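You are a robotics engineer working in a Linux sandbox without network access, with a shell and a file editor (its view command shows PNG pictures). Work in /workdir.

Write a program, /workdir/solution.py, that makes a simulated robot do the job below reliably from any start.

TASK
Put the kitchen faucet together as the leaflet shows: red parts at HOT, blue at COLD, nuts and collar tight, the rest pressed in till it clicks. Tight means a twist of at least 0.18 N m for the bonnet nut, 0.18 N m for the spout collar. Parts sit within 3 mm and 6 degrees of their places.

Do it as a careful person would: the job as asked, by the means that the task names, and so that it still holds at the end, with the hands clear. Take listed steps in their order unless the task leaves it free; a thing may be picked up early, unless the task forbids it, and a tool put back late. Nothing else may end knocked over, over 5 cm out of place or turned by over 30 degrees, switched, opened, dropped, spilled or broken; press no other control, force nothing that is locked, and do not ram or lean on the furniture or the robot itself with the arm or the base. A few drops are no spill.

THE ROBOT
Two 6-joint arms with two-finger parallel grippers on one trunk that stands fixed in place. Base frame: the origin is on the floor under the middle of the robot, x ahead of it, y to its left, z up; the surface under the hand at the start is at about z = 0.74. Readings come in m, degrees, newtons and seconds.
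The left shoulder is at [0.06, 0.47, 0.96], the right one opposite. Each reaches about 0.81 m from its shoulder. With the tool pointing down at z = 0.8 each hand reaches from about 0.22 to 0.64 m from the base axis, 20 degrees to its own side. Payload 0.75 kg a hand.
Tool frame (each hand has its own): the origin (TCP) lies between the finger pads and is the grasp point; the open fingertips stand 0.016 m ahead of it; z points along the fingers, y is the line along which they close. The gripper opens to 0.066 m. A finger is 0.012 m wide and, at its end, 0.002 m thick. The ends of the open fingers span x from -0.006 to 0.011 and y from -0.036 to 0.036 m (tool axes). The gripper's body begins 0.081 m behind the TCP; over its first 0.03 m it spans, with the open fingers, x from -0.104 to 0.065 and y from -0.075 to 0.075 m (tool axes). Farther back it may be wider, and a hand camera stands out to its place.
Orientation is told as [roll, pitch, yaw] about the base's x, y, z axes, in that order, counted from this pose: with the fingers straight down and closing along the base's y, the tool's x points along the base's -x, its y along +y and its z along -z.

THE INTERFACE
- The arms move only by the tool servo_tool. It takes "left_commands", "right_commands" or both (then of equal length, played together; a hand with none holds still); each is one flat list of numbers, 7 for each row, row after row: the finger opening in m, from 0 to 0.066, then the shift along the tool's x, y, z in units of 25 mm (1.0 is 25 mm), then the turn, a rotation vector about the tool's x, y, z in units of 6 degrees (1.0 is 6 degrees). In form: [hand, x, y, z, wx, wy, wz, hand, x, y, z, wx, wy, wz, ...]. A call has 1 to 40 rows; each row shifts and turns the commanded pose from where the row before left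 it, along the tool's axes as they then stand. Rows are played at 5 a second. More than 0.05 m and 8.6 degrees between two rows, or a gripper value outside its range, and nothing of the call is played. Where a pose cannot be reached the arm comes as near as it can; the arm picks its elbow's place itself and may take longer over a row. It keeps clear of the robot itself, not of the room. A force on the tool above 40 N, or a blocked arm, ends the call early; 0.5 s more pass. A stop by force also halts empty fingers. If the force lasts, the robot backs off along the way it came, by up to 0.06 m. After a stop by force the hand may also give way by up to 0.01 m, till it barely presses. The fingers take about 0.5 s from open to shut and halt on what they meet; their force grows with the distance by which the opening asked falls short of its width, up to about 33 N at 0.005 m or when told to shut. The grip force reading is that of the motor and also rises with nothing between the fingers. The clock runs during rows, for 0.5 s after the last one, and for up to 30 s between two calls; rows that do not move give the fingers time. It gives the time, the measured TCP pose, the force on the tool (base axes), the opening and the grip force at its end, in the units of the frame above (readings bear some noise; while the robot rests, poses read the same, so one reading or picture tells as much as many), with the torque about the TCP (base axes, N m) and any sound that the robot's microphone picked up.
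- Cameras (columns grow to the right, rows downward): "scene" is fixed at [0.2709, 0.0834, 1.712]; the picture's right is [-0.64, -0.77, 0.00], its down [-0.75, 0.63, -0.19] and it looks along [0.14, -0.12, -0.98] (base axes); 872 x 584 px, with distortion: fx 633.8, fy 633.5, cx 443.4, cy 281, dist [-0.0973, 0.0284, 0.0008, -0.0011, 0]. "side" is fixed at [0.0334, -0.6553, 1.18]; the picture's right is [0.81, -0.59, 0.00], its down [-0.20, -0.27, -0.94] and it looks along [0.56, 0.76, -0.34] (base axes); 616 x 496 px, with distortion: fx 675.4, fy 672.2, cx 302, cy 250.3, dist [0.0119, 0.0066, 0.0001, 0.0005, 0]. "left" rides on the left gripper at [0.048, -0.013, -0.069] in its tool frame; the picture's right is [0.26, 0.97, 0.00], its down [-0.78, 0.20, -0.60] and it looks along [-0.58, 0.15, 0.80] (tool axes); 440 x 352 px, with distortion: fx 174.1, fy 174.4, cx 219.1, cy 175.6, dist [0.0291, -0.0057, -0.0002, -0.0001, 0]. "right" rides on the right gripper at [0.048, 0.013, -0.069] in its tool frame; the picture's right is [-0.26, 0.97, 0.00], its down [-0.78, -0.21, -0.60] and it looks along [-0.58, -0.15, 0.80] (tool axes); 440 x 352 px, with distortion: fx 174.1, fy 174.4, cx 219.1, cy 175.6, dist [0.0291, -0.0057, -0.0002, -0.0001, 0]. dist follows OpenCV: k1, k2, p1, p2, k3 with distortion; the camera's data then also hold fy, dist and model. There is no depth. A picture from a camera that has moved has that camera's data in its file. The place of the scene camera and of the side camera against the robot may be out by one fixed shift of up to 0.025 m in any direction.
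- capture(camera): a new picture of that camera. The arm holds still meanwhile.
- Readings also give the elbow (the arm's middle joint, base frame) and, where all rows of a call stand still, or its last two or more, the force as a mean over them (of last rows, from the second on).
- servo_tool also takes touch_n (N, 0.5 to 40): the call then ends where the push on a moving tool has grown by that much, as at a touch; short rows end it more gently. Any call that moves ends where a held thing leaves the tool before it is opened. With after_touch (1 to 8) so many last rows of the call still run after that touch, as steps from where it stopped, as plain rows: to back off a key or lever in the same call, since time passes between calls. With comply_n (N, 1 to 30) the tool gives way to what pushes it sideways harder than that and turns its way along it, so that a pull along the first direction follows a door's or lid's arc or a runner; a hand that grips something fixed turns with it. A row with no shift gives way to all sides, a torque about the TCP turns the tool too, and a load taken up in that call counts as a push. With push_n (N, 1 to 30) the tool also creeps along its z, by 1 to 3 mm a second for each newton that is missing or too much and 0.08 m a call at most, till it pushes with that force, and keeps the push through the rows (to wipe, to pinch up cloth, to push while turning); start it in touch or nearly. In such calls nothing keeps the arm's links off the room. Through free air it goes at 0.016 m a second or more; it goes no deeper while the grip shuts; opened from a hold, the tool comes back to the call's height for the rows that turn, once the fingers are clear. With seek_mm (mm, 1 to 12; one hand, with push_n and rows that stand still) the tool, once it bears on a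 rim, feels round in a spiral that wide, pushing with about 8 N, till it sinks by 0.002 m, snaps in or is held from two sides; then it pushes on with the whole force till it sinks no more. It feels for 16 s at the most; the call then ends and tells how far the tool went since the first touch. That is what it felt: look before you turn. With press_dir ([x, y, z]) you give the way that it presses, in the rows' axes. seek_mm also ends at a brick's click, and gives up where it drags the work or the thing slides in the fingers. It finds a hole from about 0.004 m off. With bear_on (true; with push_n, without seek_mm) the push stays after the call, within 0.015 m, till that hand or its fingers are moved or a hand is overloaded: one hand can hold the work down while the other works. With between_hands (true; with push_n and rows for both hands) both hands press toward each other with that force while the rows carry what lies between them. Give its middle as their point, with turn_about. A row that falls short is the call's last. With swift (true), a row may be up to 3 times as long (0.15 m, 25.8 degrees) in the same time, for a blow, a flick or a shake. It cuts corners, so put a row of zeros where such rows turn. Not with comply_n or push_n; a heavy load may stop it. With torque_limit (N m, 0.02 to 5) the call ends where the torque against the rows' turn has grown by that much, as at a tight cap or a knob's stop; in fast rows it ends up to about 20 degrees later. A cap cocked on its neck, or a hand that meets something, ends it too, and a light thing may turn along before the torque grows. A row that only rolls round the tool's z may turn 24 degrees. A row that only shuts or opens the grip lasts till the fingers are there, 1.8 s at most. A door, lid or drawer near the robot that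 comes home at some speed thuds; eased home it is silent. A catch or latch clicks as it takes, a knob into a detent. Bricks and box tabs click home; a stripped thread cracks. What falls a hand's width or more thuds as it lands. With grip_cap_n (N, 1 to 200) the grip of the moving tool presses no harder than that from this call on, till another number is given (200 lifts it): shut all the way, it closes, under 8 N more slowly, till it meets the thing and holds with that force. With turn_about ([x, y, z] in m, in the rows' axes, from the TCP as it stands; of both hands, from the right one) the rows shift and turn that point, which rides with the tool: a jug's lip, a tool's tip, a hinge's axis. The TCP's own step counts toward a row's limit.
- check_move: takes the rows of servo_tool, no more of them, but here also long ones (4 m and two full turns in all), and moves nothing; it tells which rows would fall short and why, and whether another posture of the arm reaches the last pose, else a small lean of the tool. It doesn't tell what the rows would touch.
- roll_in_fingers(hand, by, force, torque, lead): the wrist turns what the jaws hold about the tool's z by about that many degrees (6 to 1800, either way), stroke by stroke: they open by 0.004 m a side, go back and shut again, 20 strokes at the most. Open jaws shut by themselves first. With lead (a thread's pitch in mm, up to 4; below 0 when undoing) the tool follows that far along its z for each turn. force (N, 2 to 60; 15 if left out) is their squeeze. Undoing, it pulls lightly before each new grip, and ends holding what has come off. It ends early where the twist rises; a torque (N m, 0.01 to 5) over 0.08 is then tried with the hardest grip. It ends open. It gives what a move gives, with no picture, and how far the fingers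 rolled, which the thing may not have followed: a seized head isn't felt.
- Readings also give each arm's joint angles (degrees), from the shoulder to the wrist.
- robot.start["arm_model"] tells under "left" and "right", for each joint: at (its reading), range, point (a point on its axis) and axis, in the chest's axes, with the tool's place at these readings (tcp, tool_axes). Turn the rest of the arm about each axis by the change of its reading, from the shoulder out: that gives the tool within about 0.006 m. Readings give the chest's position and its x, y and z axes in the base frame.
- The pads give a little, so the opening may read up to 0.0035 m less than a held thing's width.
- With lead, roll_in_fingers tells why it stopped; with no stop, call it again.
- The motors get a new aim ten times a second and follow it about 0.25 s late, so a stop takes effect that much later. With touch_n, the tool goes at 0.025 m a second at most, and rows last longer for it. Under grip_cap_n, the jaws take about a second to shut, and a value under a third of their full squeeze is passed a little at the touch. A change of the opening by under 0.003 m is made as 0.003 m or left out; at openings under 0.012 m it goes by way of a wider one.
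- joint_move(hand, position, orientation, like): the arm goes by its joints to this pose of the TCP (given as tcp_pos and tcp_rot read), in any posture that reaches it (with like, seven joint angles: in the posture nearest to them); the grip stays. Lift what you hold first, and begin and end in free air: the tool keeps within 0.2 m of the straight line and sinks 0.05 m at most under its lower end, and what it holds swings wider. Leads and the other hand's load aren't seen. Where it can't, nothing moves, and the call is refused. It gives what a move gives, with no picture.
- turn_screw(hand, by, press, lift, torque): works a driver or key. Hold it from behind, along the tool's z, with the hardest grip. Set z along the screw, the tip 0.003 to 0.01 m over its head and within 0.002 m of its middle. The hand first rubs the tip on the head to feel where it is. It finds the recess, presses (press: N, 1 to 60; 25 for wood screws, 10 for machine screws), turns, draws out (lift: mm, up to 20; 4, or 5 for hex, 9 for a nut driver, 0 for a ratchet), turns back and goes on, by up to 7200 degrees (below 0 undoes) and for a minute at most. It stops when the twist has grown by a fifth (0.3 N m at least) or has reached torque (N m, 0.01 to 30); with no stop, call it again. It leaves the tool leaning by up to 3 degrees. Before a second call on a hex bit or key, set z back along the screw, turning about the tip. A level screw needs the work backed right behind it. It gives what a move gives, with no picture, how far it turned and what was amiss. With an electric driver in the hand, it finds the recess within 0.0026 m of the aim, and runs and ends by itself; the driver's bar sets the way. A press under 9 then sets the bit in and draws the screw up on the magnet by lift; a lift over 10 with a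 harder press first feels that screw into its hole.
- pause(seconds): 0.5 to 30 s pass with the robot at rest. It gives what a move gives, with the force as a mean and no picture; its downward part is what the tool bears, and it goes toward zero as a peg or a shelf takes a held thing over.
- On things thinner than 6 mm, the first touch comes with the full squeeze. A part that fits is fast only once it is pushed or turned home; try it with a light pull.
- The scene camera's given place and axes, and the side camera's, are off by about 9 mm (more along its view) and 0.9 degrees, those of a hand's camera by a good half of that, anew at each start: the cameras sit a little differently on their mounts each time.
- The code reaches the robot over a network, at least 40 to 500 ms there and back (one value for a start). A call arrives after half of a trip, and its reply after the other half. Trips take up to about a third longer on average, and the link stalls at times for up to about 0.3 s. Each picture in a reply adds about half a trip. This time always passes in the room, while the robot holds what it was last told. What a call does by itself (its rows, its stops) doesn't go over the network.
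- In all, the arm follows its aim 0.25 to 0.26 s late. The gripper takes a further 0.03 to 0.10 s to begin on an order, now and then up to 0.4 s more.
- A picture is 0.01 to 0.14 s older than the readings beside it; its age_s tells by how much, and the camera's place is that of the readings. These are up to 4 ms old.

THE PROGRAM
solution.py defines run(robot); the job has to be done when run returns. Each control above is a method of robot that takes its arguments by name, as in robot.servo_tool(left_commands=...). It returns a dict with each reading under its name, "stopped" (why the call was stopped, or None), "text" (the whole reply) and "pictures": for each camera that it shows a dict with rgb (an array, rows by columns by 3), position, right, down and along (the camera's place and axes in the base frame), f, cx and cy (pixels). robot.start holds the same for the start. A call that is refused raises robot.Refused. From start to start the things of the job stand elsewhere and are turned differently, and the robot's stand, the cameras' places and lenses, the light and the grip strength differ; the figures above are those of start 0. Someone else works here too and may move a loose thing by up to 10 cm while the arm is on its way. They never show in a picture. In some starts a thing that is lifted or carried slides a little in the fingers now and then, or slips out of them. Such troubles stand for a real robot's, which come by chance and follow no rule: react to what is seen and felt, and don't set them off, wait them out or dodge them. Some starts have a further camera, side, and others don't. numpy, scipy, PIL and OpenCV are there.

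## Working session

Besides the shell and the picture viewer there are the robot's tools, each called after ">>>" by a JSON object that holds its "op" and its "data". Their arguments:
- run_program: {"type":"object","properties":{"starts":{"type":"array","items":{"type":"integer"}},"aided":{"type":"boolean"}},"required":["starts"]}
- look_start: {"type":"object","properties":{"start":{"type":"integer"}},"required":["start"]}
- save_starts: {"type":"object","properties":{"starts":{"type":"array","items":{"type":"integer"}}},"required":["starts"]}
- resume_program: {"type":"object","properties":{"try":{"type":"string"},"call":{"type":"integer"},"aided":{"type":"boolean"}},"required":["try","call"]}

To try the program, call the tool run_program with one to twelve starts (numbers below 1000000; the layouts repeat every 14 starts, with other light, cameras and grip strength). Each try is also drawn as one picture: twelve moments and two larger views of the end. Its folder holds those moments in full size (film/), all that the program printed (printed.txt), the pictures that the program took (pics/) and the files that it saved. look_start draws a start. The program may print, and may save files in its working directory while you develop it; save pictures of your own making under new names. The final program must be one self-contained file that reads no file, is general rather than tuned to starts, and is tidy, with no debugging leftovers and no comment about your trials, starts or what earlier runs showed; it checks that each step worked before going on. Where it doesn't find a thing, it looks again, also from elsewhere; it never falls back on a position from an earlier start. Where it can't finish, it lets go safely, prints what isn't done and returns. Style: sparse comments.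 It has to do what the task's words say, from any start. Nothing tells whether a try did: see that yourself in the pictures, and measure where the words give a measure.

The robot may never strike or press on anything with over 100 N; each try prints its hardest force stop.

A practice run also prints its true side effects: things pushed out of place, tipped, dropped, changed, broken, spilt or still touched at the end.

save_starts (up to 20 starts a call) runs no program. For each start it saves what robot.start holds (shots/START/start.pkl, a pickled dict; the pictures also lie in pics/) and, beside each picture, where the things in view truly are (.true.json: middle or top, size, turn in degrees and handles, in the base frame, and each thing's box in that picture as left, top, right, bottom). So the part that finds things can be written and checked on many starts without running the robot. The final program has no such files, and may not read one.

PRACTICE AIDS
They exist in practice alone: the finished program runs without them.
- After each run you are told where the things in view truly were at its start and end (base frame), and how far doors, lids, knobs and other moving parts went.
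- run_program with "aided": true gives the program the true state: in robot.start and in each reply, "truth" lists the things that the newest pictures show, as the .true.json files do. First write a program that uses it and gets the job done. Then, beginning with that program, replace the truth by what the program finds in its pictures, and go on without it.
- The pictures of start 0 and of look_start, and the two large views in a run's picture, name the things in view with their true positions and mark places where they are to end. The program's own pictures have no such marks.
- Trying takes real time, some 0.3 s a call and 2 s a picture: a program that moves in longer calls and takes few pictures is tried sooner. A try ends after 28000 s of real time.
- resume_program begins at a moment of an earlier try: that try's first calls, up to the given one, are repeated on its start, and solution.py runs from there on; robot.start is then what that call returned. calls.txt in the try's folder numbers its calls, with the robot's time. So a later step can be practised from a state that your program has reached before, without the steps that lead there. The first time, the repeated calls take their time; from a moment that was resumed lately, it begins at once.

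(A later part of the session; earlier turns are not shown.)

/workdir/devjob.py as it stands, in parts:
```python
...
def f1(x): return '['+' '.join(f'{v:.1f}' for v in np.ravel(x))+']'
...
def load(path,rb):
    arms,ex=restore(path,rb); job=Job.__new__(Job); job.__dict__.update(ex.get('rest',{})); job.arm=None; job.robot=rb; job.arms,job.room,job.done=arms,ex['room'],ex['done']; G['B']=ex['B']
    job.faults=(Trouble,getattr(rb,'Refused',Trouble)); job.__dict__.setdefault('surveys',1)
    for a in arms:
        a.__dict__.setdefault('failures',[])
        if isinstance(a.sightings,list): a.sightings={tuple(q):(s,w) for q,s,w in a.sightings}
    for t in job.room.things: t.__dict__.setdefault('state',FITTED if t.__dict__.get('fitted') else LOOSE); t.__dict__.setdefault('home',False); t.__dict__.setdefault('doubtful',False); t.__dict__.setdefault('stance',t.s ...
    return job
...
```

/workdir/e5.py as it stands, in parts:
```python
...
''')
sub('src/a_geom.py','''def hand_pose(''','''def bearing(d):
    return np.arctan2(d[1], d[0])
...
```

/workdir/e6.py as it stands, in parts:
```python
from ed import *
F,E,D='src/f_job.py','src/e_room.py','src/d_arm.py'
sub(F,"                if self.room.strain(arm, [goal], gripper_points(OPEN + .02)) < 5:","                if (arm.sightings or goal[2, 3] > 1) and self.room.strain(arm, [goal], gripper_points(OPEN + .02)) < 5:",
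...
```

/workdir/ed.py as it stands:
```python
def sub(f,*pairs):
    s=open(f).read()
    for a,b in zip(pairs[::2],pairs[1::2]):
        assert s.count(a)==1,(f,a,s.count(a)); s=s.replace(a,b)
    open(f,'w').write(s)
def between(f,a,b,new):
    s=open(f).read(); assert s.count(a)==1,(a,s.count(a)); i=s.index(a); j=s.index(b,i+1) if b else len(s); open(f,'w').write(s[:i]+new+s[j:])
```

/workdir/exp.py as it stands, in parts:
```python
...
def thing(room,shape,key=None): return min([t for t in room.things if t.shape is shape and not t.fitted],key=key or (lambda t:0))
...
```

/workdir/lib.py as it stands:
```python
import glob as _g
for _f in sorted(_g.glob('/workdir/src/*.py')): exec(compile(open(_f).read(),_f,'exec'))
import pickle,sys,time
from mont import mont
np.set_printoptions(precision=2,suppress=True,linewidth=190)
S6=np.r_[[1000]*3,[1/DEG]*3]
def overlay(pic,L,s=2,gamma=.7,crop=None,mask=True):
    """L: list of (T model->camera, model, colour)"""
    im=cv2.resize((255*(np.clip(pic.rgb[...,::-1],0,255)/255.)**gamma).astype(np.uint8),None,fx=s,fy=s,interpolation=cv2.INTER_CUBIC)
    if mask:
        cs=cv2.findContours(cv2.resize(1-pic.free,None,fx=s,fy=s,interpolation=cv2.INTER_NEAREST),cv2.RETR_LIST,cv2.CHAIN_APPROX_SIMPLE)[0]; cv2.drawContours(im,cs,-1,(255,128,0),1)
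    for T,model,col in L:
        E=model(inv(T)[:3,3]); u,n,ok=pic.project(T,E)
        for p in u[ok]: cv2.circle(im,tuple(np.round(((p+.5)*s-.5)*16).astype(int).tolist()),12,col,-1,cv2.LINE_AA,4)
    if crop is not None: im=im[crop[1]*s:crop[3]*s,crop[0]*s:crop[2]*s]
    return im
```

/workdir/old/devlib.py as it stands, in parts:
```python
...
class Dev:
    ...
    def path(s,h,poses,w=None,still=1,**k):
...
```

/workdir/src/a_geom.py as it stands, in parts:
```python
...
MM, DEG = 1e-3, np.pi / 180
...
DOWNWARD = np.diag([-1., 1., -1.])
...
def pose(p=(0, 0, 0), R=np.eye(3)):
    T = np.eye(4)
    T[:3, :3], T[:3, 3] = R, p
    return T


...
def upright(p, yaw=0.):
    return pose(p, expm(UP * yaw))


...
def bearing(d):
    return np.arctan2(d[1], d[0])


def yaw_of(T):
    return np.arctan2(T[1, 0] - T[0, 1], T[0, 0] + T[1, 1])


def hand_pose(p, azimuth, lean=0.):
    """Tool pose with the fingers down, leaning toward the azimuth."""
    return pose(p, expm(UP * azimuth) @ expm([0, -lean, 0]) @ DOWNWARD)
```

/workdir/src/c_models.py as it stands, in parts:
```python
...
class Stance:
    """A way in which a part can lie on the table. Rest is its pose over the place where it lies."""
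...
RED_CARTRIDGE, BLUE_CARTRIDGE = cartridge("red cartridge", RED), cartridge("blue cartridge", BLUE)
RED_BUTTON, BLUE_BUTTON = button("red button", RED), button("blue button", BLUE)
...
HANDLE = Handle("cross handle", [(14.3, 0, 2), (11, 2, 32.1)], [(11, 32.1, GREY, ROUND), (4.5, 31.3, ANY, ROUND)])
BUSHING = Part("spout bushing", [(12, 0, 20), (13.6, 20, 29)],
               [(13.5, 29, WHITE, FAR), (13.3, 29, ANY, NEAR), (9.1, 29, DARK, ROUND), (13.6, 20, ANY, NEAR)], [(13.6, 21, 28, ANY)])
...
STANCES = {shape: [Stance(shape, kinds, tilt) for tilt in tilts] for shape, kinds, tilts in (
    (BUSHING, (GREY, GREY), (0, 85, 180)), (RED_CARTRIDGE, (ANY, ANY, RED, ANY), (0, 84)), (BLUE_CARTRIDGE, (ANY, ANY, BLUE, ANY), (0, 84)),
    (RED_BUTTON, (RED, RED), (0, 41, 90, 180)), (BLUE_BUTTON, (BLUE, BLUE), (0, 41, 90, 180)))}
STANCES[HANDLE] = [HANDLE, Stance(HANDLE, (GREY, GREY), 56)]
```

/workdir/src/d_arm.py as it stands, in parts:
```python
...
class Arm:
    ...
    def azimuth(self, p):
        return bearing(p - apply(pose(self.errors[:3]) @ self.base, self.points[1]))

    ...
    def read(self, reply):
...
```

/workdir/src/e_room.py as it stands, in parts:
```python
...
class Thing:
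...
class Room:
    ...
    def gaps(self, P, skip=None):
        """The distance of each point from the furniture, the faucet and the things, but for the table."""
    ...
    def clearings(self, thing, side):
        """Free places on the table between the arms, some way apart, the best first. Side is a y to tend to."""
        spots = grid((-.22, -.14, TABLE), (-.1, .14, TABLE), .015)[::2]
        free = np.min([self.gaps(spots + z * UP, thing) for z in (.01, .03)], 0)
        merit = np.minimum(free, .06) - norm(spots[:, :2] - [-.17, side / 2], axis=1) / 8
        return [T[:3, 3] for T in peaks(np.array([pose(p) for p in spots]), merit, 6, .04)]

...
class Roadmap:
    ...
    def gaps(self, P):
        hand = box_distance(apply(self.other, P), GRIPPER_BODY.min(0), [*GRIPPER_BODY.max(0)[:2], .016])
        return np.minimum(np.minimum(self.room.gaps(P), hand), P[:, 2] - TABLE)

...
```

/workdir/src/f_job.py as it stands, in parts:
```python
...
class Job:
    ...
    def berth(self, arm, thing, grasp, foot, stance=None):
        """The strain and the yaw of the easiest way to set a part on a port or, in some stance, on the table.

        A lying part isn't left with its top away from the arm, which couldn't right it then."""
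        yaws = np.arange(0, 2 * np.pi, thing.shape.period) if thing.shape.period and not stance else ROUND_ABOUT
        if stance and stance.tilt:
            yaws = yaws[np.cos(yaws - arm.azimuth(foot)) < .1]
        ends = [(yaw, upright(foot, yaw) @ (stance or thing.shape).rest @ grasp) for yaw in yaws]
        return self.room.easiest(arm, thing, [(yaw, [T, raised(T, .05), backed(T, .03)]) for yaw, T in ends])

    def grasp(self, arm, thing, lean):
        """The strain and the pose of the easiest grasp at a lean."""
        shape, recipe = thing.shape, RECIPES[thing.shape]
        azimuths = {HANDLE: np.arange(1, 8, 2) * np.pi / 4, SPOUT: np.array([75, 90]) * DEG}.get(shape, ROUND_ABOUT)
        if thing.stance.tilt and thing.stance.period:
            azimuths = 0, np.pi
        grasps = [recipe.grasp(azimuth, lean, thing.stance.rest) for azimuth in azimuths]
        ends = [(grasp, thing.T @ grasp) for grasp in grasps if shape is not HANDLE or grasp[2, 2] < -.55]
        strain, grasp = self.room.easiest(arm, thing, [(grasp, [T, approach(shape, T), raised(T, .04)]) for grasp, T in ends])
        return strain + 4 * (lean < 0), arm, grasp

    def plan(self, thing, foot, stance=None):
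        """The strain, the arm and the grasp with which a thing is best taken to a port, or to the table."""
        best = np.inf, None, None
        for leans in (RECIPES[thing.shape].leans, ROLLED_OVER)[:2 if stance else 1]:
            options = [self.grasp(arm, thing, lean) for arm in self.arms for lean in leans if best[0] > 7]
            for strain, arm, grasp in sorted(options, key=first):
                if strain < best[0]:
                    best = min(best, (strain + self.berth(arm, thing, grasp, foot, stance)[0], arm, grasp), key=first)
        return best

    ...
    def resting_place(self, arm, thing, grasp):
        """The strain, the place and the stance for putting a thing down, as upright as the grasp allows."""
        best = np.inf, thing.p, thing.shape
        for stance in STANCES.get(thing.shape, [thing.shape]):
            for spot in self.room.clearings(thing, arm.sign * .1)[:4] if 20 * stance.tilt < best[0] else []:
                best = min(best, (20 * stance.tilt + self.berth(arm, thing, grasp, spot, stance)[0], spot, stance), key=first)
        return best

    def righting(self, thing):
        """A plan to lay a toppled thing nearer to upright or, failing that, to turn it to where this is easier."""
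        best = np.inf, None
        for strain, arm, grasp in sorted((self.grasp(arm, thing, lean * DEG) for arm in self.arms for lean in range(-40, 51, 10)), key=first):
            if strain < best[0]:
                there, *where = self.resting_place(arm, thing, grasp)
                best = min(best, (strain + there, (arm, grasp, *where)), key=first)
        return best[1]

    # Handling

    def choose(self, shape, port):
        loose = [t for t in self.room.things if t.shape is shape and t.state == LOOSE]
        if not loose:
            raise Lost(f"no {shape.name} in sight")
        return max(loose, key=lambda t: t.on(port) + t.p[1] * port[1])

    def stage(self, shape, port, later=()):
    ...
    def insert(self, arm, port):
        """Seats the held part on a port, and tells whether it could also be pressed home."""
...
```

```bash
cd /workdir; cat src/b_vision.py; grep -n "STEP" runs/039_start83/out.txt | tail -3; grep -n "STEP" runs/039_start93/out.txt | tail -4; ls runs/039_start83 runs/039_start93; cat t74.py
```

```text
# ---------------------------------------------------------------- edge fitting

ANY, RED, BLUE, BRASS, GREY, DARK, WHITE = range(7)
HUES = np.array([[0, 0, 0], [1, -.7, -.3], [-.8, 0, .8], [.45, .45, -.9], [-.8, 0, .8],
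                 [-.33, -.33, -.33], [.33, .33, .33]])


class Picture:
    def __init__(self, data):
        self.rgb = cv2.GaussianBlur(data["rgb"].astype(np.float32), (0, 0), .6)
        self.f = np.array([data["f"], data.get("fy", data["f"])])
        self.centre = np.array([data["cx"], data["cy"]])
        self.dist = np.array(data.get("dist", np.zeros(5)))
        self.T = pose(data["position"], nearest_rotation([data[k] for k in ("right", "down", "along")]))
        self.free = np.ones(self.rgb.shape[:2], np.uint8)

    def slopes(self, blur):
        """Gradients of the tint and of the brightness, along the columns and the rows."""
        known = self.__dict__.setdefault("known", {})
        if blur not in known:
            image = cv2.GaussianBlur(self.rgb, (0, 0), blur)
            light = image.mean(2, keepdims=True) + 10
            known[blur] = [cv2.Sobel(np.dstack([image / light, np.log(light)]), cv2.CV_32F, *d) / 8 for d in ((1, 0), (0, 1))]
        return known[blur]

    def pixels(self, X):
        n = np.clip(X[..., :2] / np.maximum(X[..., 2:], 1e-4), -1.9, 1.9)
        x, y, k = n[..., 0], n[..., 1], self.dist
        r = x * x + y * y
        g = 1 + r * (k[0] + r * k[1])
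        return np.stack([x * g + 2 * k[2] * x * y + k[3] * (r + 2 * x * x),
                         y * g + 2 * k[3] * x * y + k[2] * (r + 2 * y * y)], -1) * self.f + self.centre

    def shows(self, X, u):
        h, w = self.free.shape
        i, j = np.round(u[..., 1]).astype(int), np.round(u[..., 0]).astype(int)
        inside = (X[..., 2] > .008) & (i > 1) & (j > 1) & (i < h - 2) & (j < w - 2)
        return inside & (self.free[np.clip(i, 0, h - 1), np.clip(j, 0, w - 1)] > 0)

    def sample(self, u, image=None):
        u = u.astype(np.float32)
        return cv2.remap(self.rgb if image is None else image, u[..., 0], u[..., 1],
                         cv2.INTER_LINEAR, borderMode=cv2.BORDER_REPLICATE)

    def cover(self, X, margin=3):
        """Marks the hull of points in the camera's frame as hidden."""
        hull = cv2.convexHull(np.round(self.pixels(X)).astype(np.int32))
        cv2.fillConvexPoly(self.free, hull, 0)
        cv2.polylines(self.free, [hull], True, 0, 2 * margin)

    def project(self, T, edges):
        """Pixels, outward normals and visibility of edge points."""
        P, tangent, outward, _ = edges
        X = apply(T, P)
        u = self.pixels(X)
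        t, o = (self.pixels(apply(T, P + 1e-4 * d)) - u for d in (tangent, outward))
        n = np.c_[t[:, 1], -t[:, 0]] / (norm(t, axis=1)[:, None] + 1e-12)
        return u, n * np.where((n * o).sum(1) < 0, -1, 1)[:, None], self.shows(X, u)

    def probe(self, u, n, kind, reach):
        """Offset along each normal to the likeliest edge, and its weight."""
        s = np.arange(-reach - 1, reach + 1.01, .5)
        side = np.c_[-n[:, 1], n[:, 0]]
        line = sum(self.sample(u[:, None] + n[:, None] * s[:, None] + a * side[:, None]) for a in (-1, 0, 1)) / 3
        light = line.mean(2)
        step = (line[:, :-2] - line[:, 2:]) / (light.mean(1)[:, None, None] + 15)
        tint = line / (light[..., None] + 10)
        along = lambda g: np.maximum(np.einsum("nsc,nc->ns", g, HUES[kind]), 0)
        e = np.where(np.isin(kind, (RED, BLUE, DARK, WHITE))[:, None], along(step), norm(step, axis=2) / 1.7)
        if reach > 2.5:
            e = np.where(((kind > ANY) & (kind < DARK))[:, None], along(tint[:, :-2] - tint[:, 2:]), e)
        peak = (e[:, 1:-1] >= e[:, :-2]) & (e[:, 1:-1] > e[:, 2:])
        score = peak * np.sqrt(e[:, 1:-1]) * np.exp(-(s[2:-2] / reach) ** 2)
        i, j = np.arange(len(u)), score.argmax(1) + 1
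        a, b, c = e[i, j - 1], e[i, j], e[i, j + 1]
        offset = s[j + 1] + .5 * np.clip(.5 * (a - c) / np.minimum(a - 2 * b + c, -1e-9), -.5, .5)
        return offset, (score.max(1) > 0) * b ** 2 / (b ** 2 + .05 ** 2)


class Fit:
    """Fits a model's edges to views, given as pairs of a picture and its camera's pose.

    T is the model's pose and cov how far it may be off, in its own frame."""

    def __init__(self, views, model, T, cov, reaches=(4, 3, 2, 1.5, 1.5)):
        x, prior = np.zeros(6), inv(cov)
        self.T, self.info, self.quality, self.support = T, np.zeros((6, 6)), 0., 0.
        for reach in reaches:
            found = [self.match(pic, inv(camera) @ T, x, model, reach) for pic, camera in views]
            found = [f for f in found if f]
            if not found:
                return
            misses = lambda x: np.concatenate([f[0](x) for f in found])
            weight = np.concatenate([f[1] for f in found])
            r, sigma, step = misses(x), max(.3, reach / 4), np.zeros(6)
            J = np.stack([(misses(x + e * 1e-5) - r) / 1e-5 for e in np.eye(6)], 1)
            for power in (1, 1, 2, 2):
                w = weight / (1 + ((r + J @ step) / sigma) ** 2) ** power / (2 * sigma) ** 2
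                H = J.T @ (J * w[:, None])
                step = -solve(H + prior, J.T @ (w * r) + prior @ x)
            x = x + step
        hits = weight * (abs(misses(x)) < .8)
        self.T, self.info, self.quality, self.support = T @ twist(x), H, hits.mean(), hits.sum()

    @property
    def score(self):
        return self.quality * self.support

    @staticmethod
    def match(pic, T, x, model, reach):
        edges = model(inv(T @ twist(x))[:3, 3])
        u, n, ok = pic.project(T @ twist(x), edges)
        if ok.sum() < 8:
            return None
        P, u, n = edges[0][ok], u[ok], n[ok]
        offset, weight = pic.probe(u, n, edges[3][ok], reach)
        target = u + n * offset[:, None]
        return lambda x: ((pic.pixels(apply(T @ twist(x), P)) - target) * n).sum(1), weight


def survey(pic, T, model, moves, blur, most):
    """Edge evidence for a model at T in the camera's frame after each of the moves."""
    edges = model(inv(T)[:3, 3])
    edges = [e[::len(e) // most + 1] for e in edges]
    n, kind = pic.project(T, edges)[1], edges[3]
    tinted = (kind > ANY) & (kind < DARK)
    mix = np.c_[HUES[kind] * tinted[:, None], np.where(kind == DARK, -.5, .5) * ~tinted]
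    scores = []
    for chunk in np.array_split(T @ moves, len(moves) // 2000 + 1):
        X = (edges[0] @ chunk[:, :3, :3].transpose(0, 2, 1) + chunk[:, None, :3, 3]).astype(np.float32)
        u = pic.pixels(X)
        gx, gy = (np.einsum("mnc,nc->mn", pic.sample(u, slope), mix) for slope in pic.slopes(blur))
        across, along = -gx * n[:, 0] - gy * n[:, 1], abs(gx * n[:, 1] - gy * n[:, 0])
        across, along = np.where(kind == ANY, abs(across) / 2, across), np.where(kind == ANY, along / 2, along / 4)
        gain = np.sqrt(np.clip(across, 0, .1)) - np.sqrt(np.minimum(along, .1)) - .01
        scores.append((gain * pic.shows(X, u)).mean(1))
    return np.concatenate(scores)


def peaks(poses, scores, count, apart):
    """The best of the poses, each some way off the others."""
    scores = scores.copy()
    for _ in range(min(count, len(scores))):
        best = poses[scores.argmax()]
        yield best
        scores[(abs(poses - best)[:, :3] / [20 * apart, 20 * apart, 20 * apart, apart]).max((1, 2)) < 1] = -np.inf


def search(views, model, T, cov, moves, tries=3, blur=1., reaches=(3, 2, 1.5, 1.5)):
    """The best fit among the most promising of the moves."""
    scores = sum(survey(pic, inv(camera) @ T, model, moves, blur, 400) for pic, camera in views)
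    fits = [Fit(views, model, T @ move, cov, reaches) for move in peaks(moves, scores, tries, 3 * MM)]
    return max(fits, key=lambda f: f.score)


def scan(pics, model, low, high, z, yaws, count):
    """Likely poses of an upright model in a rectangle, by all the pictures that show it."""
    poses, scores, tile = [], [], .064
    shifts = lattice(*[np.arange(-.03, .031, .004)] * 2, [0], [0])
    for x, y in itertools.product(*(np.arange(a + tile / 2, b + tile / 2, tile) for a, b in zip(low, high))):
        near = []
        for pic in pics:
            X = apply(inv(pic.T), shifts[::51, :3, 3] + [x, y, z])
            if (pic.shows(X, pic.pixels(X)) & (norm(X, axis=1) < .5)).any():
                near.append(pic)
        for yaw in yaws if near else []:
            T, moves = upright([x, y, z], yaw), upright([0, 0, 0], -yaw) @ shifts @ upright([0, 0, 0], yaw)
            poses.append(T @ moves)
            scores.append(sum(survey(pic, inv(pic.T) @ T, model, moves, 1.5, 48) for pic in near) / np.sqrt(len(near) + 1))
    return list(peaks(np.concatenate(poses), np.concatenate(scores), count, .02)) if poses else []


def lattice(*ranges):
    """All moves by x, y, z and yaw from four lists."""
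    x, y, z, a = (g.ravel() for g in np.meshgrid(*ranges))
    moves = np.tile(np.eye(4), (len(x), 1, 1))
    moves[:, :3, 3] = np.c_[x, y, z]
    moves[:, :2, :2] = np.c_[np.cos(a), -np.sin(a), np.sin(a), np.cos(a)].reshape(-1, 2, 2)
    return moves


def span(half, step):
    n = int(round(half / step))
    return np.arange(-n, n + 1) * step


# A model maps the eye's place to its visible edges: points, tangents, outward directions, kinds.

def segment(a, b, outward, kind, step=2 * MM):
    a, b = np.array(a, float), np.array(b, float)
    n = max(1, int(norm(b - a) / step + .437))
    P = a + (b - a) * (np.arange(n)[:, None] + .5) / n
    return P, np.tile((b - a) / norm(b - a), (n, 1)), np.tile(outward, (n, 1)), np.full(n, kind)


def ring(centre, r, kind, n=32):
    a = np.arange(n) * 2 * np.pi / n
    out = np.c_[np.cos(a), np.sin(a), 0 * a]
    return centre + r * out, np.cross(UP, out), out, np.full(n, kind)


def flanks(centre, r, z0, z1, eye, kind):
    d = eye[:2] - centre[:2]
    if norm(d) < 1.1 * r:
        return []
    outs = [heading(bearing(d) + s * np.arccos(r / norm(d))) for s in (1, -1)]
    return [segment(centre + r * o + z0 * UP, centre + r * o + z1 * UP, o, kind) for o in outs]


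def joined(pieces):
    return [np.concatenate(x) for x in zip(*pieces)]


def placed(T, edges):
    return apply(T, edges[0]), edges[1] @ T[:3, :3].T, edges[2] @ T[:3, :3].T, edges[3]


def behind_cylinder(P, eye, centre, r, z0, z1):
    d, q = eye - P + 1e-9, P - centre
    a, b, c = (d[:, :2] ** 2).sum(1), (q * d)[:, :2].sum(1), (q[:, :2] ** 2).sum(1) - r * r
    root = np.sqrt(np.maximum(b * b - a * c, 0))
    ends = np.sort((np.array([z0, z1]) - q[:, 2:]) / d[:, 2:])
    return np.minimum(np.minimum((root - b) / a, ends[:, 1]), 1) > np.maximum(np.maximum(-(root + b) / a, ends[:, 0]), 0)


def behind_box(P, eye, low, high):
    a, b = ((np.array(c) - P) / (eye - P + 1e-9) for c in (low, high))
    return np.minimum(np.maximum(a, b).min(1), 1) > np.maximum(np.minimum(a, b).max(1), 0)
251:790 t1537 STEP 8 cross handle cpu 237
269:819 t1583 STEP 9 red button cpu 240
285:846 t1628 STEP 10 blue button cpu 246
110:329 t566 STEP 4 bonnet nut cpu 83
141:456 t803 STEP 5 bonnet nut cpu 92
193:690 t1196 STEP 6 spout cpu 125
266:913 t1580 STEP 7 cross handle cpu 204
runs/039_start83:
calls.txt
ck_0.pkl
ck_1.pkl
ck_10.pkl
ck_2.pkl
ck_3.pkl
ck_4.pkl
ck_5.pkl
ck_6.pkl
ck_7.pkl
ck_8.pkl
ck_9.pkl
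film
film.png
log.pkl
moves.pkl
out.txt
pics
pics.pkl
printed.txt
solution.py

runs/039_start93:
calls.txt
ck_0.pkl
ck_1.pkl
ck_2.pkl
ck_3.pkl
ck_4.pkl
ck_5.pkl
ck_6.pkl
ck_7.pkl
film
film.png
log.pkl
moves.pkl
out.txt
pics
pics.pkl
printed.txt
solution.py
from t72 import *
for run in sys.argv[1:]:
    P,ex=survey_pics(run); room=Room(); t=time.process_time(); room.take_stock(P)
    old=ex['room'].things; out=[]
    for th in room.things:
        c=[o for o in old if o.shape is th.shape]
        out.append(f'{min(norm(o.p-th.p) for o in c)*1000:.1f}' if c else th.shape.name)
    print(run[-2:],len(room.things),' '.join(out),f'{time.process_time()-t:.0f}s')
```

```bash
cd /workdir; cat > t81.py <<'E'
from devjob import *
class RB: n=0
rng=np.random.default_rng(1)
for ck in ('039_start83/ck_10','039_start93/ck_1'):
  job=load(f'/workdir/runs/{ck}.pkl',RB())
  print(ck)
  for shape in (BLUE_BUTTON,HANDLE,RED_CARTRIDGE,BUSHING):
    if ck.endswith('10') and shape is not BLUE_BUTTON: continue
    for st in STANCES[shape][1:]:
      res=[]; t0=time.process_time()
      for k in range(4):
        while True:
            p=np.array([rng.uniform(-.24,-.08),rng.uniform(-.25,.25),TABLE])
            if job.room.gaps(p[None]+[0,0,.01]).min()>.04: break
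        th=Thing(shape,upright(p,rng.uniform(-3,3)),st); job.room.things.append(th); seq=[]
        for i in range(6):
            if not th.stance.tilt: break
            plan=job.righting(th)
            if not plan: seq.append('X'); break
            arm,grasp,spot,stance=plan
            yaw=job.berth(arm,th,grasp,spot,stance)[1]
            l0=np.degrees(np.arccos(-(th.T@grasp)[2,2]))
            th.lay(upright(spot,yaw),stance); seq.append(f'{stance.tilt/DEG:.0f}({l0:.0f}>{np.degrees(np.arccos(-(th.T@grasp)[2,2])):.0f})')
        job.room.things.remove(th); res.append(' '.join(seq))
      print(' ',shape.name,round(st.tilt/DEG),' | '.join(res),f'{time.process_time()-t0:.0f}s',flush=True)
E
timeout 560 python t81.py
```

```text
039_start83/ck_10
  blue button 41 41(20>20) 0(0>41) | 0(0>41) | 0(0>41) | 0(0>41) 6s
  blue button 90 0(40>50) | 90(30>30) 41(30>19) 0(20>21) | 41(0>49) 0(20>21) | 41(30>19) 0(20>21) 12s
  blue button 180 90(50>48) 41(10>39) 0(0>41) | 180(0>0) 180(0>0) 180(0>0) 180(0>0) 180(0>0) 180(0>0) | 90(40>52) 41(10>39) 0(0>41) | 90(40>52) 41(10>39) 0(0>41) 58s
039_start93/ck_1
  blue button 41 0(10>31) | 0(0>41) | 0(20>21) | 0(0>41) 4s
  blue button 90 41(30>19) 0(10>31) | 90(0>0) 41(0>49) 0(10>31) | 41(20>29) 0(10>31) | 41(0>49) 0(10>31) 16s
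  blue button 180 180(0>0) 180(0>0) 180(0>0) 180(0>0) 180(0>0) 180(0>0) | 180(0>0) 180(0>0) 180(0>0) 180(0>0) 180(0>0) 180(0>0) | 180(0>0) 180(0>0) 180(0>0) 180(0>0) 180(0>0) 180(0>0) | 180(0>0) 90(50>48) 41(10>39) 0(10>31) 101s
  cross handle 56 X | 0(20>36) | 0(0>56) | 0(20>36) 4s
  red cartridge 84 0(30>54) | 0(40>44) | 84(0>0) 84(0>0) 84(0>0) 84(0>0) 84(0>0) 84(0>0) | 0(40>44) 16s
  spout bushing 85 85(0>0) 85(0>0) 85(0>0) 85(0>0) 85(0>0) 85(0>0) | 85(0>0) 85(0>0) 85(0>0) 85(0>0) 85(0>0) 85(0>0) | 85(0>0) 85(0>0) 85(0>0) 85(0>0) 85(0>0) 85(0>0) | 0(20>65) 42s
  spout bushing 180 180(0>0) 180(0>0) 180(0>0) 180(0>0) 180(0>0) 180(0>0) | 180(0>0) 180(0>0) 180(0>0) 180(0>0) 180(0>0) 180(0>0) | 180(0>0) 180(0>0) 180(0>0) 180(0>0) 180(0>0) 180(0>0) | 180(0>0) 180(0>0) 180(0>0) 180(0>0) 180(0>0) 180(0>0) 104s
```

```bash
cd /workdir; python - <<'E'
from ed import *
sub('src/c_models.py','''STANCES[HANDLE] = [HANDLE, Stance(HANDLE, (GREY, GREY), 56)]
''','''STANCES[HANDLE] = [HANDLE, Stance(HANDLE, (GREY, GREY), 56)]
# Tilts from which a part that is let go drops into a stance nearer to upright.
BRINKS = {BUSHING: (16, 115), RED_CARTRIDGE: (8,), BLUE_CARTRIDGE: (8,), RED_BUTTON: (110,), BLUE_BUTTON: (110,)}
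''')
sub('src/f_job.py','''        for stance in STANCES.get(thing.shape, [thing.shape]):
            for spot''','''        for stance in STANCES.get(thing.shape, [thing.shape]) + [Stance(thing.shape, (), tilt) for tilt in BRINKS.get(thing.shape, ())]:
            for spot''')
s=open('t81.py').read()
s=s.replace("th.lay(upright(spot,yaw),stance); seq.append(f'{stance.tilt/DEG:.0f}({l0:.0f}>{np.degrees(np.arccos(-(th.T@grasp)[2,2])):.0f})')","th.lay(upright(spot,yaw),stance); seq.append(f'{stance.tilt/DEG:.0f}({l0:.0f}>{np.degrees(np.arccos(-(th.T@grasp)[2,2])):.0f})'); th.lay(upright(spot,yaw),max((s for s in STANCES[shape] if s.tilt<=stance.tilt),key=lambda s:s.tilt))")
open('t81.py','w').write(s)
E
timeout 560 python t81.py; grep -h "TROUBLE" runs/03[3-9]_start*/out.txt | cut -d' ' -f3- | sort | uniq -c | sort -rn | head -40
```

```text
039_start83/ck_10
  blue button 41 41(20>20) 0(0>41) | 0(0>41) | 0(0>41) | 0(0>41) 6s
  blue button 90 0(40>50) | 90(30>30) 41(30>19) 0(20>21) | 41(0>49) 0(20>21) | 41(30>19) 0(20>21) 13s
  blue button 180 90(50>48) 41(10>39) 0(0>41) | 180(0>0) 180(0>0) 180(0>0) 180(0>0) 180(0>0) 180(0>0) | 110(40>30) 41(30>19) 0(20>21) | 90(40>52) 41(10>39) 0(0>41) 71s
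039_start93/ck_1
  blue button 41 0(10>31) | 0(0>41) | 0(20>21) | 0(0>41) 5s
  blue button 90 41(30>19) 0(10>31) | 90(0>0) 41(0>49) 0(10>31) | 41(20>29) 0(10>31) | 41(0>49) 0(10>31) 16s
  blue button 180 110(40>32) 90(0>0) 41(0>49) 0(10>31) | 110(40>32) 41(10>59) 0(10>31) | 180(0>0) 180(0>0) 110(40>38) 90(0>0) 41(0>49) 0(10>31) | 180(0>0) 110(40>32) 41(10>39) 0(10>31) 57s
  cross handle 56 X | 0(20>36) | 0(0>56) | 0(20>36) 4s
  red cartridge 84 8(30>46) | 0(40>44) | 84(0>0) 84(0>0) 84(0>0) 84(0>0) 84(0>0) 84(0>0) | 0(40>44) 17s
  spout bushing 85 16(20>49) | 85(0>0) 16(10>59) | 16(20>49) | 16(20>49) 10s
  spout bushing 180 115(30>47) 16(20>49) | 180(0>0) 115(40>25) 85(0>0) 16(20>49) | 115(10>55) 85(10>10) 16(10>59) | 115(40>28) 85(0>0) 16(10>59) 39s
      9 TROUBLE blue button: the blue button isn't in its place
      8 TROUBLE spout bushing: the spout bushing won't go in
      5 TROUBLE spout: the spout isn't in its place
      5 TROUBLE cross handle: the cross handle isn't in its place
      2 TROUBLE cross handle: the cross handle is out of reach
      2 TROUBLE cross handle: stopped in row 5 (right hand): the held thing left the tool; the commanded pose is now the measured one
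      1 TROUBLE spout: stopped in row 5 (left hand): the held thing left the tool; the commanded pose is now the measured one
      1 TROUBLE spout collar: the spout collar isn't in its place
      1 TROUBLE spout collar: stopped in row 4 (left hand): the force on the tool passed its limit at 44 N (the readings are from after the stop); the commanded pose is now the measured one
      1 TROUBLE red cartridge: stopped in row 3 (left hand): the held thing left the tool; the commanded pose is now the measured one
      1 TROUBLE cross handle: no cross handle in sight
      1 TROUBLE bonnet nut: the bonnet nut isn't in its place
      1 TROUBLE bonnet nut: stopped in row 5 (right hand): the held thing left the tool; the commanded pose is now the measured one
      1 TROUBLE blue cartridge: the blue cartridge isn't in its place
      1 TROUBLE blue cartridge: stopped in row 3 (left hand): the held thing left the tool; the commanded pose is now the measured one/workdir/src/e_room.py:72: RuntimeWarning: invalid value encountered in arccos
  strain = norm([max(0, 66 * DEG - q[2]) / (15 * DEG), q[3] / (60 * DEG), q[5] / (100 * DEG), np.arccos(-T[2, 2]) / (40 * DEG)]) ** 2
```

```bash
cd /workdir; python - <<'E'
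from ed import *
sub('src/e_room.py','''            strain = norm([max(0, 66 * DEG - q[2]) / (15 * DEG), q[3] / (60 * DEG), q[5] / (100 * DEG), np.arccos(-T[2, 2]) / (40 * DEG)]) ** 2
''','''            bends = max(0, 66 * DEG - q[2]), q[3], q[5], tilt_of(T @ pose(R=DOWNWARD))
            strain = norm(np.degrees(bends) / [15, 60, 100, 40]) ** 2
''')
sub('src/a_geom.py','''def hand_pose(''','''def tilt_of(T):
    return np.arctan2(norm(T[:2, 2]), T[2, 2])


def hand_pose(''')
sub('src/e_room.py','tilt_of(T @ pose(R=DOWNWARD))','np.pi - tilt_of(T)')
sub('src/f_job.py','''                best = min(best, (20 * stance.tilt + self.berth(arm, thing, grasp, spot, stance)[0], spot, stance), key=first)
''','''                idle = stance is thing.stance and stance.tilt and norm((spot - thing.p)[:2]) < .03
                best = min(best, (20 * (stance.tilt + idle) + self.berth(arm, thing, grasp, spot, stance)[0], spot, stance), key=first)
''')
E
grep -n "arccos" src/*.py; timeout 560 python t81.py
```

```text
src/b_vision.py:208:    outs = [heading(bearing(d) + s * np.arccos(r / norm(d))) for s in (1, -1)]
039_start83/ck_10
  blue button 41 41(20>20) 0(0>41) | 0(0>41) | 0(0>41) | 0(0>41) 5s
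  blue button 90 0(40>50) | 90(30>30) 41(30>19) 0(20>21) | 41(0>49) 0(20>21) | 41(30>19) 0(20>21) 11s
  blue button 180 90(50>48) 41(10>39) 0(0>41) | 180(0>0) 180(0>0) 180(0>0) 180(0>0) 180(0>0) 180(0>0) | 110(40>30) 41(30>19) 0(20>21) | 90(40>52) 41(10>39) 0(0>41) 62s
039_start93/ck_1
  blue button 41 0(10>31) | 0(0>41) | 0(20>21) | 0(0>41) 4s
  blue button 90 41(30>19) 0(10>31) | 90(0>0) 41(0>49) 0(10>31) | 41(20>29) 0(10>31) | 41(0>49) 0(10>31) 16s
  blue button 180 110(40>32) 90(0>0) 41(0>49) 0(10>31) | 110(40>32) 41(10>59) 0(10>31) | 180(0>0) 180(0>0) 110(40>38) 90(0>0) 41(0>49) 0(10>31) | 180(0>0) 110(40>32) 41(10>39) 0(10>31) 56s
  cross handle 56 X | 0(20>36) | 0(0>56) | 0(20>36) 4s
  red cartridge 84 8(30>46) | 0(40>44) | 84(0>0) 84(0>0) 84(0>0) 84(0>0) 84(0>0) 84(0>0) | 0(40>44) 17s
  spout bushing 85 16(20>49) | 85(0>0) 16(10>59) | 16(20>49) | 16(20>49) 10s
  spout bushing 180 115(30>47) 16(20>49) | 180(0>0) 115(40>25) 85(0>0) 16(20>49) | 115(10>55) 85(10>10) 16(10>59) | 115(40>28) 85(0>0) 16(10>59) 38s
```

```bash
cd /workdir; cat > t82.py <<'E'
from devjob import *
class RB: n=0
for ck,shape,st in (('039_start83/ck_10',BLUE_BUTTON,3),('039_start93/ck_1',RED_CARTRIDGE,1)):
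  job=load(f'/workdir/runs/{ck}.pkl',RB()); st=STANCES[shape][st]
  th=Thing(shape,upright([-.2,0,TABLE]),st); job.room.things.append(th)
  for side in (.1,-.1):
    for spot in job.room.clearings(th,side)[:4]:
      out=[]
      for yaw in ((0,) if not st.period else np.radians([90,120,150,180,210,240,270])):
        th.lay(upright(spot,yaw),st)
        out.append(' '.join(f'{min(job.grasp(a,th,l*DEG)[0] for a in job.arms):.0f}' for l in (-40,-30,30,40,50)))
      print(shape.name,side,f1(spot[:2]*1000),' | '.join(out))
E
python t82.py
```

```text
blue button 0.1 [-166.7 51.6] 9 7 2 5 13
blue button 0.1 [-126.7 51.6] 9 7 3 4 6
blue button 0.1 [-166.7 95.8] 9 7 2 3 14
blue button 0.1 [-220.0 51.6] 8 7 3 5 6
blue button -0.1 [-126.7 -66.3] 8 7 3 4 6
blue button -0.1 [-166.7 -110.5] 9 8 2 3 6
blue button -0.1 [-126.7 -7.4] 9 7 inf inf 6
blue button -0.1 [-126.7 -110.5] 8 7 3 3 7
red cartridge 0.1 [-180.0 51.6] inf 6 1 4 inf | 14 6 2 5 inf | inf inf 2 inf inf | inf inf 2 inf inf | inf inf 1 4 10 | 6 6 1 3 inf | 11 6 1 7 inf
red cartridge 0.1 [-220.0 51.6] 15 6 1 3 inf | inf 6 2 3 14 | inf 7 3 inf inf | inf inf inf inf inf | inf 6 2 3 12 | 6 6 2 3 inf | 8 6 1 7 inf
red cartridge 0.1 [-206.7 7.4] inf 6 1 12 inf | 6 6 2 14 inf | inf inf 2 7 inf | inf inf inf inf inf | inf inf 2 6 inf | 10 6 2 3 4 | inf 6 2 inf inf
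red cartridge 0.1 [-126.7 81.1] inf 7 2 4 15 | inf inf inf inf inf | inf 7 2 inf inf | inf inf 2 4 inf | inf 5 1 2 4 | inf inf 1 inf inf | inf 7 1 3 inf
red cartridge -0.1 [-206.7 7.4] inf 6 1 12 inf | 6 6 2 14 inf | inf inf 2 7 inf | inf inf inf inf inf | inf inf 2 6 inf | 10 6 2 3 4 | inf 6 2 inf inf
red cartridge -0.1 [-180.0 51.6] inf 6 1 4 inf | 14 6 2 5 inf | inf inf 2 inf inf | inf inf 2 inf inf | inf inf 1 4 10 | 6 6 1 3 inf | 11 6 1 7 inf
red cartridge -0.1 [-220.0 51.6] 15 6 1 3 inf | inf 6 2 3 14 | inf 7 3 inf inf | inf inf inf inf inf | inf 6 2 3 12 | 6 6 2 3 inf | 8 6 1 7 inf
red cartridge -0.1 [-220.0 -140.0] 12 7 1 3 inf | inf 12 3 14 inf | inf inf 3 inf inf | inf inf inf inf inf | inf inf inf inf inf | inf inf inf inf inf | 10 7 1 6 inf
```

```bash
cd /workdir; cat > t83.py <<'E'
from devjob import *
class RB: n=0
for ck,shape,st,p in (('039_start83/ck_10',BLUE_BUTTON,3,(-.1667,.0516)),('039_start93/ck_1',RED_CARTRIDGE,1,(-.18,.0516))):
  job=load(f'/workdir/runs/{ck}.pkl',RB()); st=STANCES[shape][st]
  th=Thing(shape,upright([*p,TABLE],np.pi/2),st); job.room.things.append(th)
  for a in job.arms:
    for l in range(-40,51,10):
      s,a,g=job.grasp(a,th,l*DEG)
      if s<np.inf:
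        r=job.resting_place(a,th,g); print(shape.name,a.side,l,f'{s:.1f} {r[0]:.1f}',f1(r[1]*1000),round(r[2].tilt/DEG))
E
python t83.py
```

```text
blue button left -40 8.6 42.7 [-220.0 51.6 740.0] 90
blue button left -30 6.8 65.7 [-166.7 95.8 740.0] 180
blue button left -20 6.2 64.7 [-220.0 51.6 740.0] 180
blue button left -10 5.4 64.1 [-220.0 51.6 740.0] 180
blue button left 0 0.9 63.6 [-220.0 51.6 740.0] 180
blue button left 10 1.4 64.1 [-220.0 51.6 740.0] 180
blue button left 20 2.2 64.6 [-220.0 51.6 740.0] 180
blue button left 30 3.6 43.2 [-166.7 95.8 740.0] 110
blue button left 40 5.1 67.8 [-126.7 51.6 740.0] 180
blue button left 50 13.4 46.0 [-220.0 51.6 740.0] 110
blue button right -40 8.7 66.6 [-126.7 -110.5 740.0] 180
blue button right -30 8.4 65.9 [-126.7 -110.5 740.0] 180
blue button right 10 1.9 64.8 [-166.7 -110.5 740.0] 180
blue button right 20 1.8 65.9 [-166.7 -110.5 740.0] 180
blue button right 30 2.4 66.9 [-166.7 -110.5 740.0] 180
blue button right 40 4.5 68.0 [-126.7 -110.5 740.0] 180
blue button right 50 13.3 68.8 [-126.7 -66.3 740.0] 180
red cartridge left -30 6.2 4.2 [-220.0 51.6 740.0] 0
red cartridge left -20 5.4 29.7 [-220.0 51.6 740.0] 84
red cartridge left -10 4.1 29.4 [-220.0 51.6 740.0] 84
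red cartridge left 0 0.1 29.3 [-220.0 51.6 740.0] 84
red cartridge left 10 0.2 29.4 [-220.0 51.6 740.0] 84
red cartridge left 20 0.7 29.6 [-206.7 7.4 740.0] 84
red cartridge left 30 2.0 5.0 [-126.7 81.1 740.0] 8
red cartridge right -30 6.4 inf [-180.0 24.1 749.9] 0
red cartridge right 10 1.0 30.3 [-206.7 7.4 740.0] 84
red cartridge right 20 0.5 30.8 [-206.7 7.4 740.0] 84
red cartridge right 30 1.2 31.5 [-206.7 7.4 740.0] 84
red cartridge right 40 4.3 36.7 [-206.7 7.4 740.0] 84
```

```bash
cd /workdir; sed -i "s/seq.append(f'{stance.tilt\/DEG:.0f}(/seq.append(f'{arm.side[0]}{spot[0]*1000:.0f},{spot[1]*1000:.0f},{yaw\/DEG:.0f}:{stance.tilt\/DEG:.0f}(/" t81.py; sed -i "s/for st in STANCES\[shape\]\[1:\]:/for st in STANCES[shape][1:]:/" t81.py; timeout 560 python t81.py | grep "button 180\|cartridge 84" | tr '|' '\n'
```

```text
  blue button 180 r-167,-111,-90:90(50>48) r-127,-111,-45:41(10>39) r-127,-111,-45:0(0>41) 
 l-167,96,150:180(0>0) l-220,52,120:180(0>0) l-167,96,150:180(0>0) l-220,52,120:180(0>0) l-167,96,150:180(0>0) l-220,52,120:180(0>0) 
 l-167,52,45:110(40>30) l-220,52,90:41(30>19) l-220,52,75:0(20>21) 
 l-220,52,-150:90(40>52) r-127,-111,-45:41(10>39) r-127,-111,-45:0(0>41) 66s
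  blue button 180 r-220,-140,-105:110(40>32) r-207,7,-120:90(0>0) l-220,52,-165:41(0>49) r-220,52,135:0(10>31) 
 l-220,52,-150:110(40>32) l-220,52,-150:41(10>59) r-220,52,135:0(10>31) 
 r-207,7,-180:180(0>0) l-180,52,-180:180(0>0) r-220,-140,-135:110(40>38) r-207,7,-120:90(0>0) l-220,52,-165:41(0>49) r-220,52,135:0(10>31) 
 l-180,52,30:180(0>0) l-127,81,60:110(40>32) l-127,81,45:41(10>39) l-127,81,45:0(10>31) 60s
  red cartridge 84 l-127,81,45:8(30>46) 
 l-127,81,45:0(40>44) 
 l-180,52,120:84(0>0) l-220,52,120:84(0>0) l-180,52,120:84(0>0) l-220,52,120:84(0>0) l-180,52,120:84(0>0) l-220,52,120:84(0>0) 
 r-207,7,120:0(40>44) 17s
```

```bash
cd /workdir; python - <<'E'
from ed import *
sub('src/f_job.py','''        A lying part isn't left with its top away from the arm, which couldn't right it then."""''','''        A lying part is left across the arm's reach, where a roll of the wrist can right it."""''',
'yaws = yaws[np.cos(yaws - arm.azimuth(foot)) < .1]','yaws = yaws[abs(np.cos(yaws - arm.azimuth(foot))) < .5]',
'if thing.stance.tilt and thing.stance.period:','if thing.stance.tilt:',
'''        best = np.inf, None
        for strain, arm, grasp in sorted((self.grasp''','''        best = np.inf, None
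        if not thing.stance.period:
            thing.T = thing.T @ upright(0, bearing(thing.T[:3, 1]) - self.arms[int(thing.p[1] < 0)].azimuth(thing.p) - np.pi / 2)
        for strain, arm, grasp in sorted((self.grasp''')
E
python - <<'E'
import sys; sys.path.insert(0,'/workdir')
from devjob import *
st=STANCES[BLUE_BUTTON][3]
T=upright([0,0,0],.7)@st.rest; az=-.9
T2=T@upright(0,bearing(T[:3,1])-az-np.pi/2); print(yaw_of(T2@inv(st.rest)))
E
sed -i 's/for k in range(4):/for k in range(6):/' t81.py; timeout 570 python t81.py | sed 's/[lr]-[0-9]*,[-0-9]*,[-0-9]*://g'
```

```text
-0.9000000000000001
039_start83/ck_10
  blue button 41 41(20>20) 0(10>51) | 0(0>41) | 0(0>41) | 0(0>41) | 0(30>11) | 41(30>30) 0(30>11) 9s
  blue button 90 41(0>49) 0(0>41) | 41(30>19) 0(10>31) | 41(10>39) 0(0>41) | 41(10>39) 0(20>21) | 41(30>19) 0(10>31) | 0(40>50) 20s
  blue button 180 110(20>50) 0(40>50) | 180(20>20) 180(0>0) 180(10>10) 180(0>0) 180(10>10) 180(0>0) | 110(20>50) 41(10>39) 0(0>41) | 180(20>20) X | 110(20>50) 41(10>39) 0(0>41) | 180(10>10) 180(20>20) X 24s
039_start93/ck_1
  blue button 41 0(20>21) | 0(0>41) | 0(20>21) | 0(0>41) | 0(20>21) | 0(20>21) 7s
  blue button 90 41(20>29) 0(10>31) | 41(0>49) 0(10>31) | 41(20>29) 0(20>21) | 41(20>29) 0(20>21) | 90(0>0) 41(10>39) 0(20>21) | 41(20>29) 0(20>21) 23s
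  blue button 180 180(10>10) 180(0>0) 110(40>30) 41(0>49) 0(10>31) | 110(40>30) 41(10>39) 0(20>21) | 110(20>50) 41(20>29) 0(20>21) | 90(50>40) 41(10>39) 0(20>21) | 110(20>50) 41(20>29) 0(20>21) | 110(20>50) 41(20>29) 0(20>21) 38s
  cross handle 56 0(10>46) | 0(30>26) | 0(20>36) | 0(10>46) | 0(20>36) | 0(0>56) 6s
  red cartridge 84 0(20>64) | 84(0>0) 0(40>44) | 8(10>66) | 8(10>66) | 0(40>44) | 0(40>44) 13s
  spout bushing 85 16(10>59) | 85(0>0) 0(40>45) | 85(20>20) 0(40>45) | 16(20>49) | 85(0>0) 85(0>0) 0(40>45) | 16(20>49) 14s
  spout bushing 180 115(30>35) 85(0>0) 0(40>45) | 115(30>35) 85(0>0) 0(40>45) | 115(30>35) 85(0>0) 0(40>45) | 115(30>35) 85(0>0) 0(40>45) | 115(20>45) 85(0>0) 85(0>0) 0(40>45) | 115(30>35) 85(0>0) 0(40>45) 47s
```

```bash
cd /workdir; python - <<'E'
from ed import *
sub('src/f_job.py','''        if thing.stance.tilt:
            azimuths = 0, np.pi''','''        if thing.stance.tilt and thing.stance.period:
            azimuths = 0, np.pi''')
between('src/f_job.py','    def righting(self, thing):','    # Handling','''    def righting(self, thing):
        """A plan to lay a toppled thing nearer to upright or, failing that, to turn it to where this is easier."""
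        best, options = (np.inf, np.eye(4), None), [self.grasp(arm, thing, lean * DEG) for arm in self.arms for lean in range(-40, 51, 10)]
        for strain, arm, grasp in sorted(options, key=first):
            if strain < best[0]:
                spin = upright(0, 0 if thing.stance.period else bearing(grasp[:3, 2]))  # what stands on its head can tip any way
                there, *where = self.resting_place(arm, thing, inv(spin) @ grasp)
                best = min(best, (strain + there, spin, (arm, inv(spin) @ grasp, *where)), key=first)
        thing.T = thing.T @ best[1]
        return best[2]

''')
E
timeout 570 python t81.py | sed 's/[lr]-[0-9]*,[-0-9]*,[-0-9]*://g' | grep -v " 41 [04]"
```

```text
039_start83/ck_10
  blue button 90 41(0>49) 0(0>41) | 41(30>19) 0(10>31) | 41(10>39) 0(0>41) | 41(10>39) 0(20>21) | 41(30>19) 0(10>31) | 0(40>50) 20s
  blue button 180 90(50>40) 90(0>0) 41(10>39) 0(0>41) | 90(50>40) 90(0>0) 41(10>39) 0(0>41) | 90(50>40) 90(0>0) 41(10>39) 0(0>41) | 90(50>40) 41(30>19) 0(20>21) | 90(50>40) 90(0>0) 41(10>39) 0(0>41) | 90(50>40) 41(30>19) 0(20>21) 64s
039_start93/ck_1
  blue button 90 41(20>29) 0(10>31) | 41(0>49) 0(10>31) | 41(20>29) 0(20>21) | 41(20>29) 0(20>21) | 90(0>0) 41(10>39) 0(20>21) | 41(20>29) 0(20>21) 23s
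  blue button 180 110(40>30) 41(10>39) 0(20>21) | 90(50>40) 41(10>39) 0(20>21) | 90(50>40) 41(10>39) 0(20>21) | 90(50>40) 41(10>39) 0(20>21) | 90(50>40) 41(10>39) 0(20>21) | 90(50>40) 41(10>39) 0(20>21) 58s
  cross handle 56 0(10>46) | 0(30>26) | 0(20>36) | 0(10>46) | 0(20>36) | 0(0>56) 6s
  red cartridge 84 0(20>64) | 84(0>0) 0(40>44) | 8(10>66) | 8(10>66) | 0(40>44) | 0(40>44) 13s
  spout bushing 85 16(10>59) | 85(0>0) 0(40>45) | 85(20>20) 0(40>45) | 16(20>49) | 85(0>0) 85(0>0) 0(40>45) | 16(20>49) 14s
  spout bushing 180 85(50>45) 16(30>39) | 115(30>35) 85(0>0) 0(40>45) | 85(50>45) 16(30>39) | 85(50>45) 16(30>39) | 85(50>45) 16(30>39) | 115(30>35) 85(0>0) 0(40>45) 59s
```

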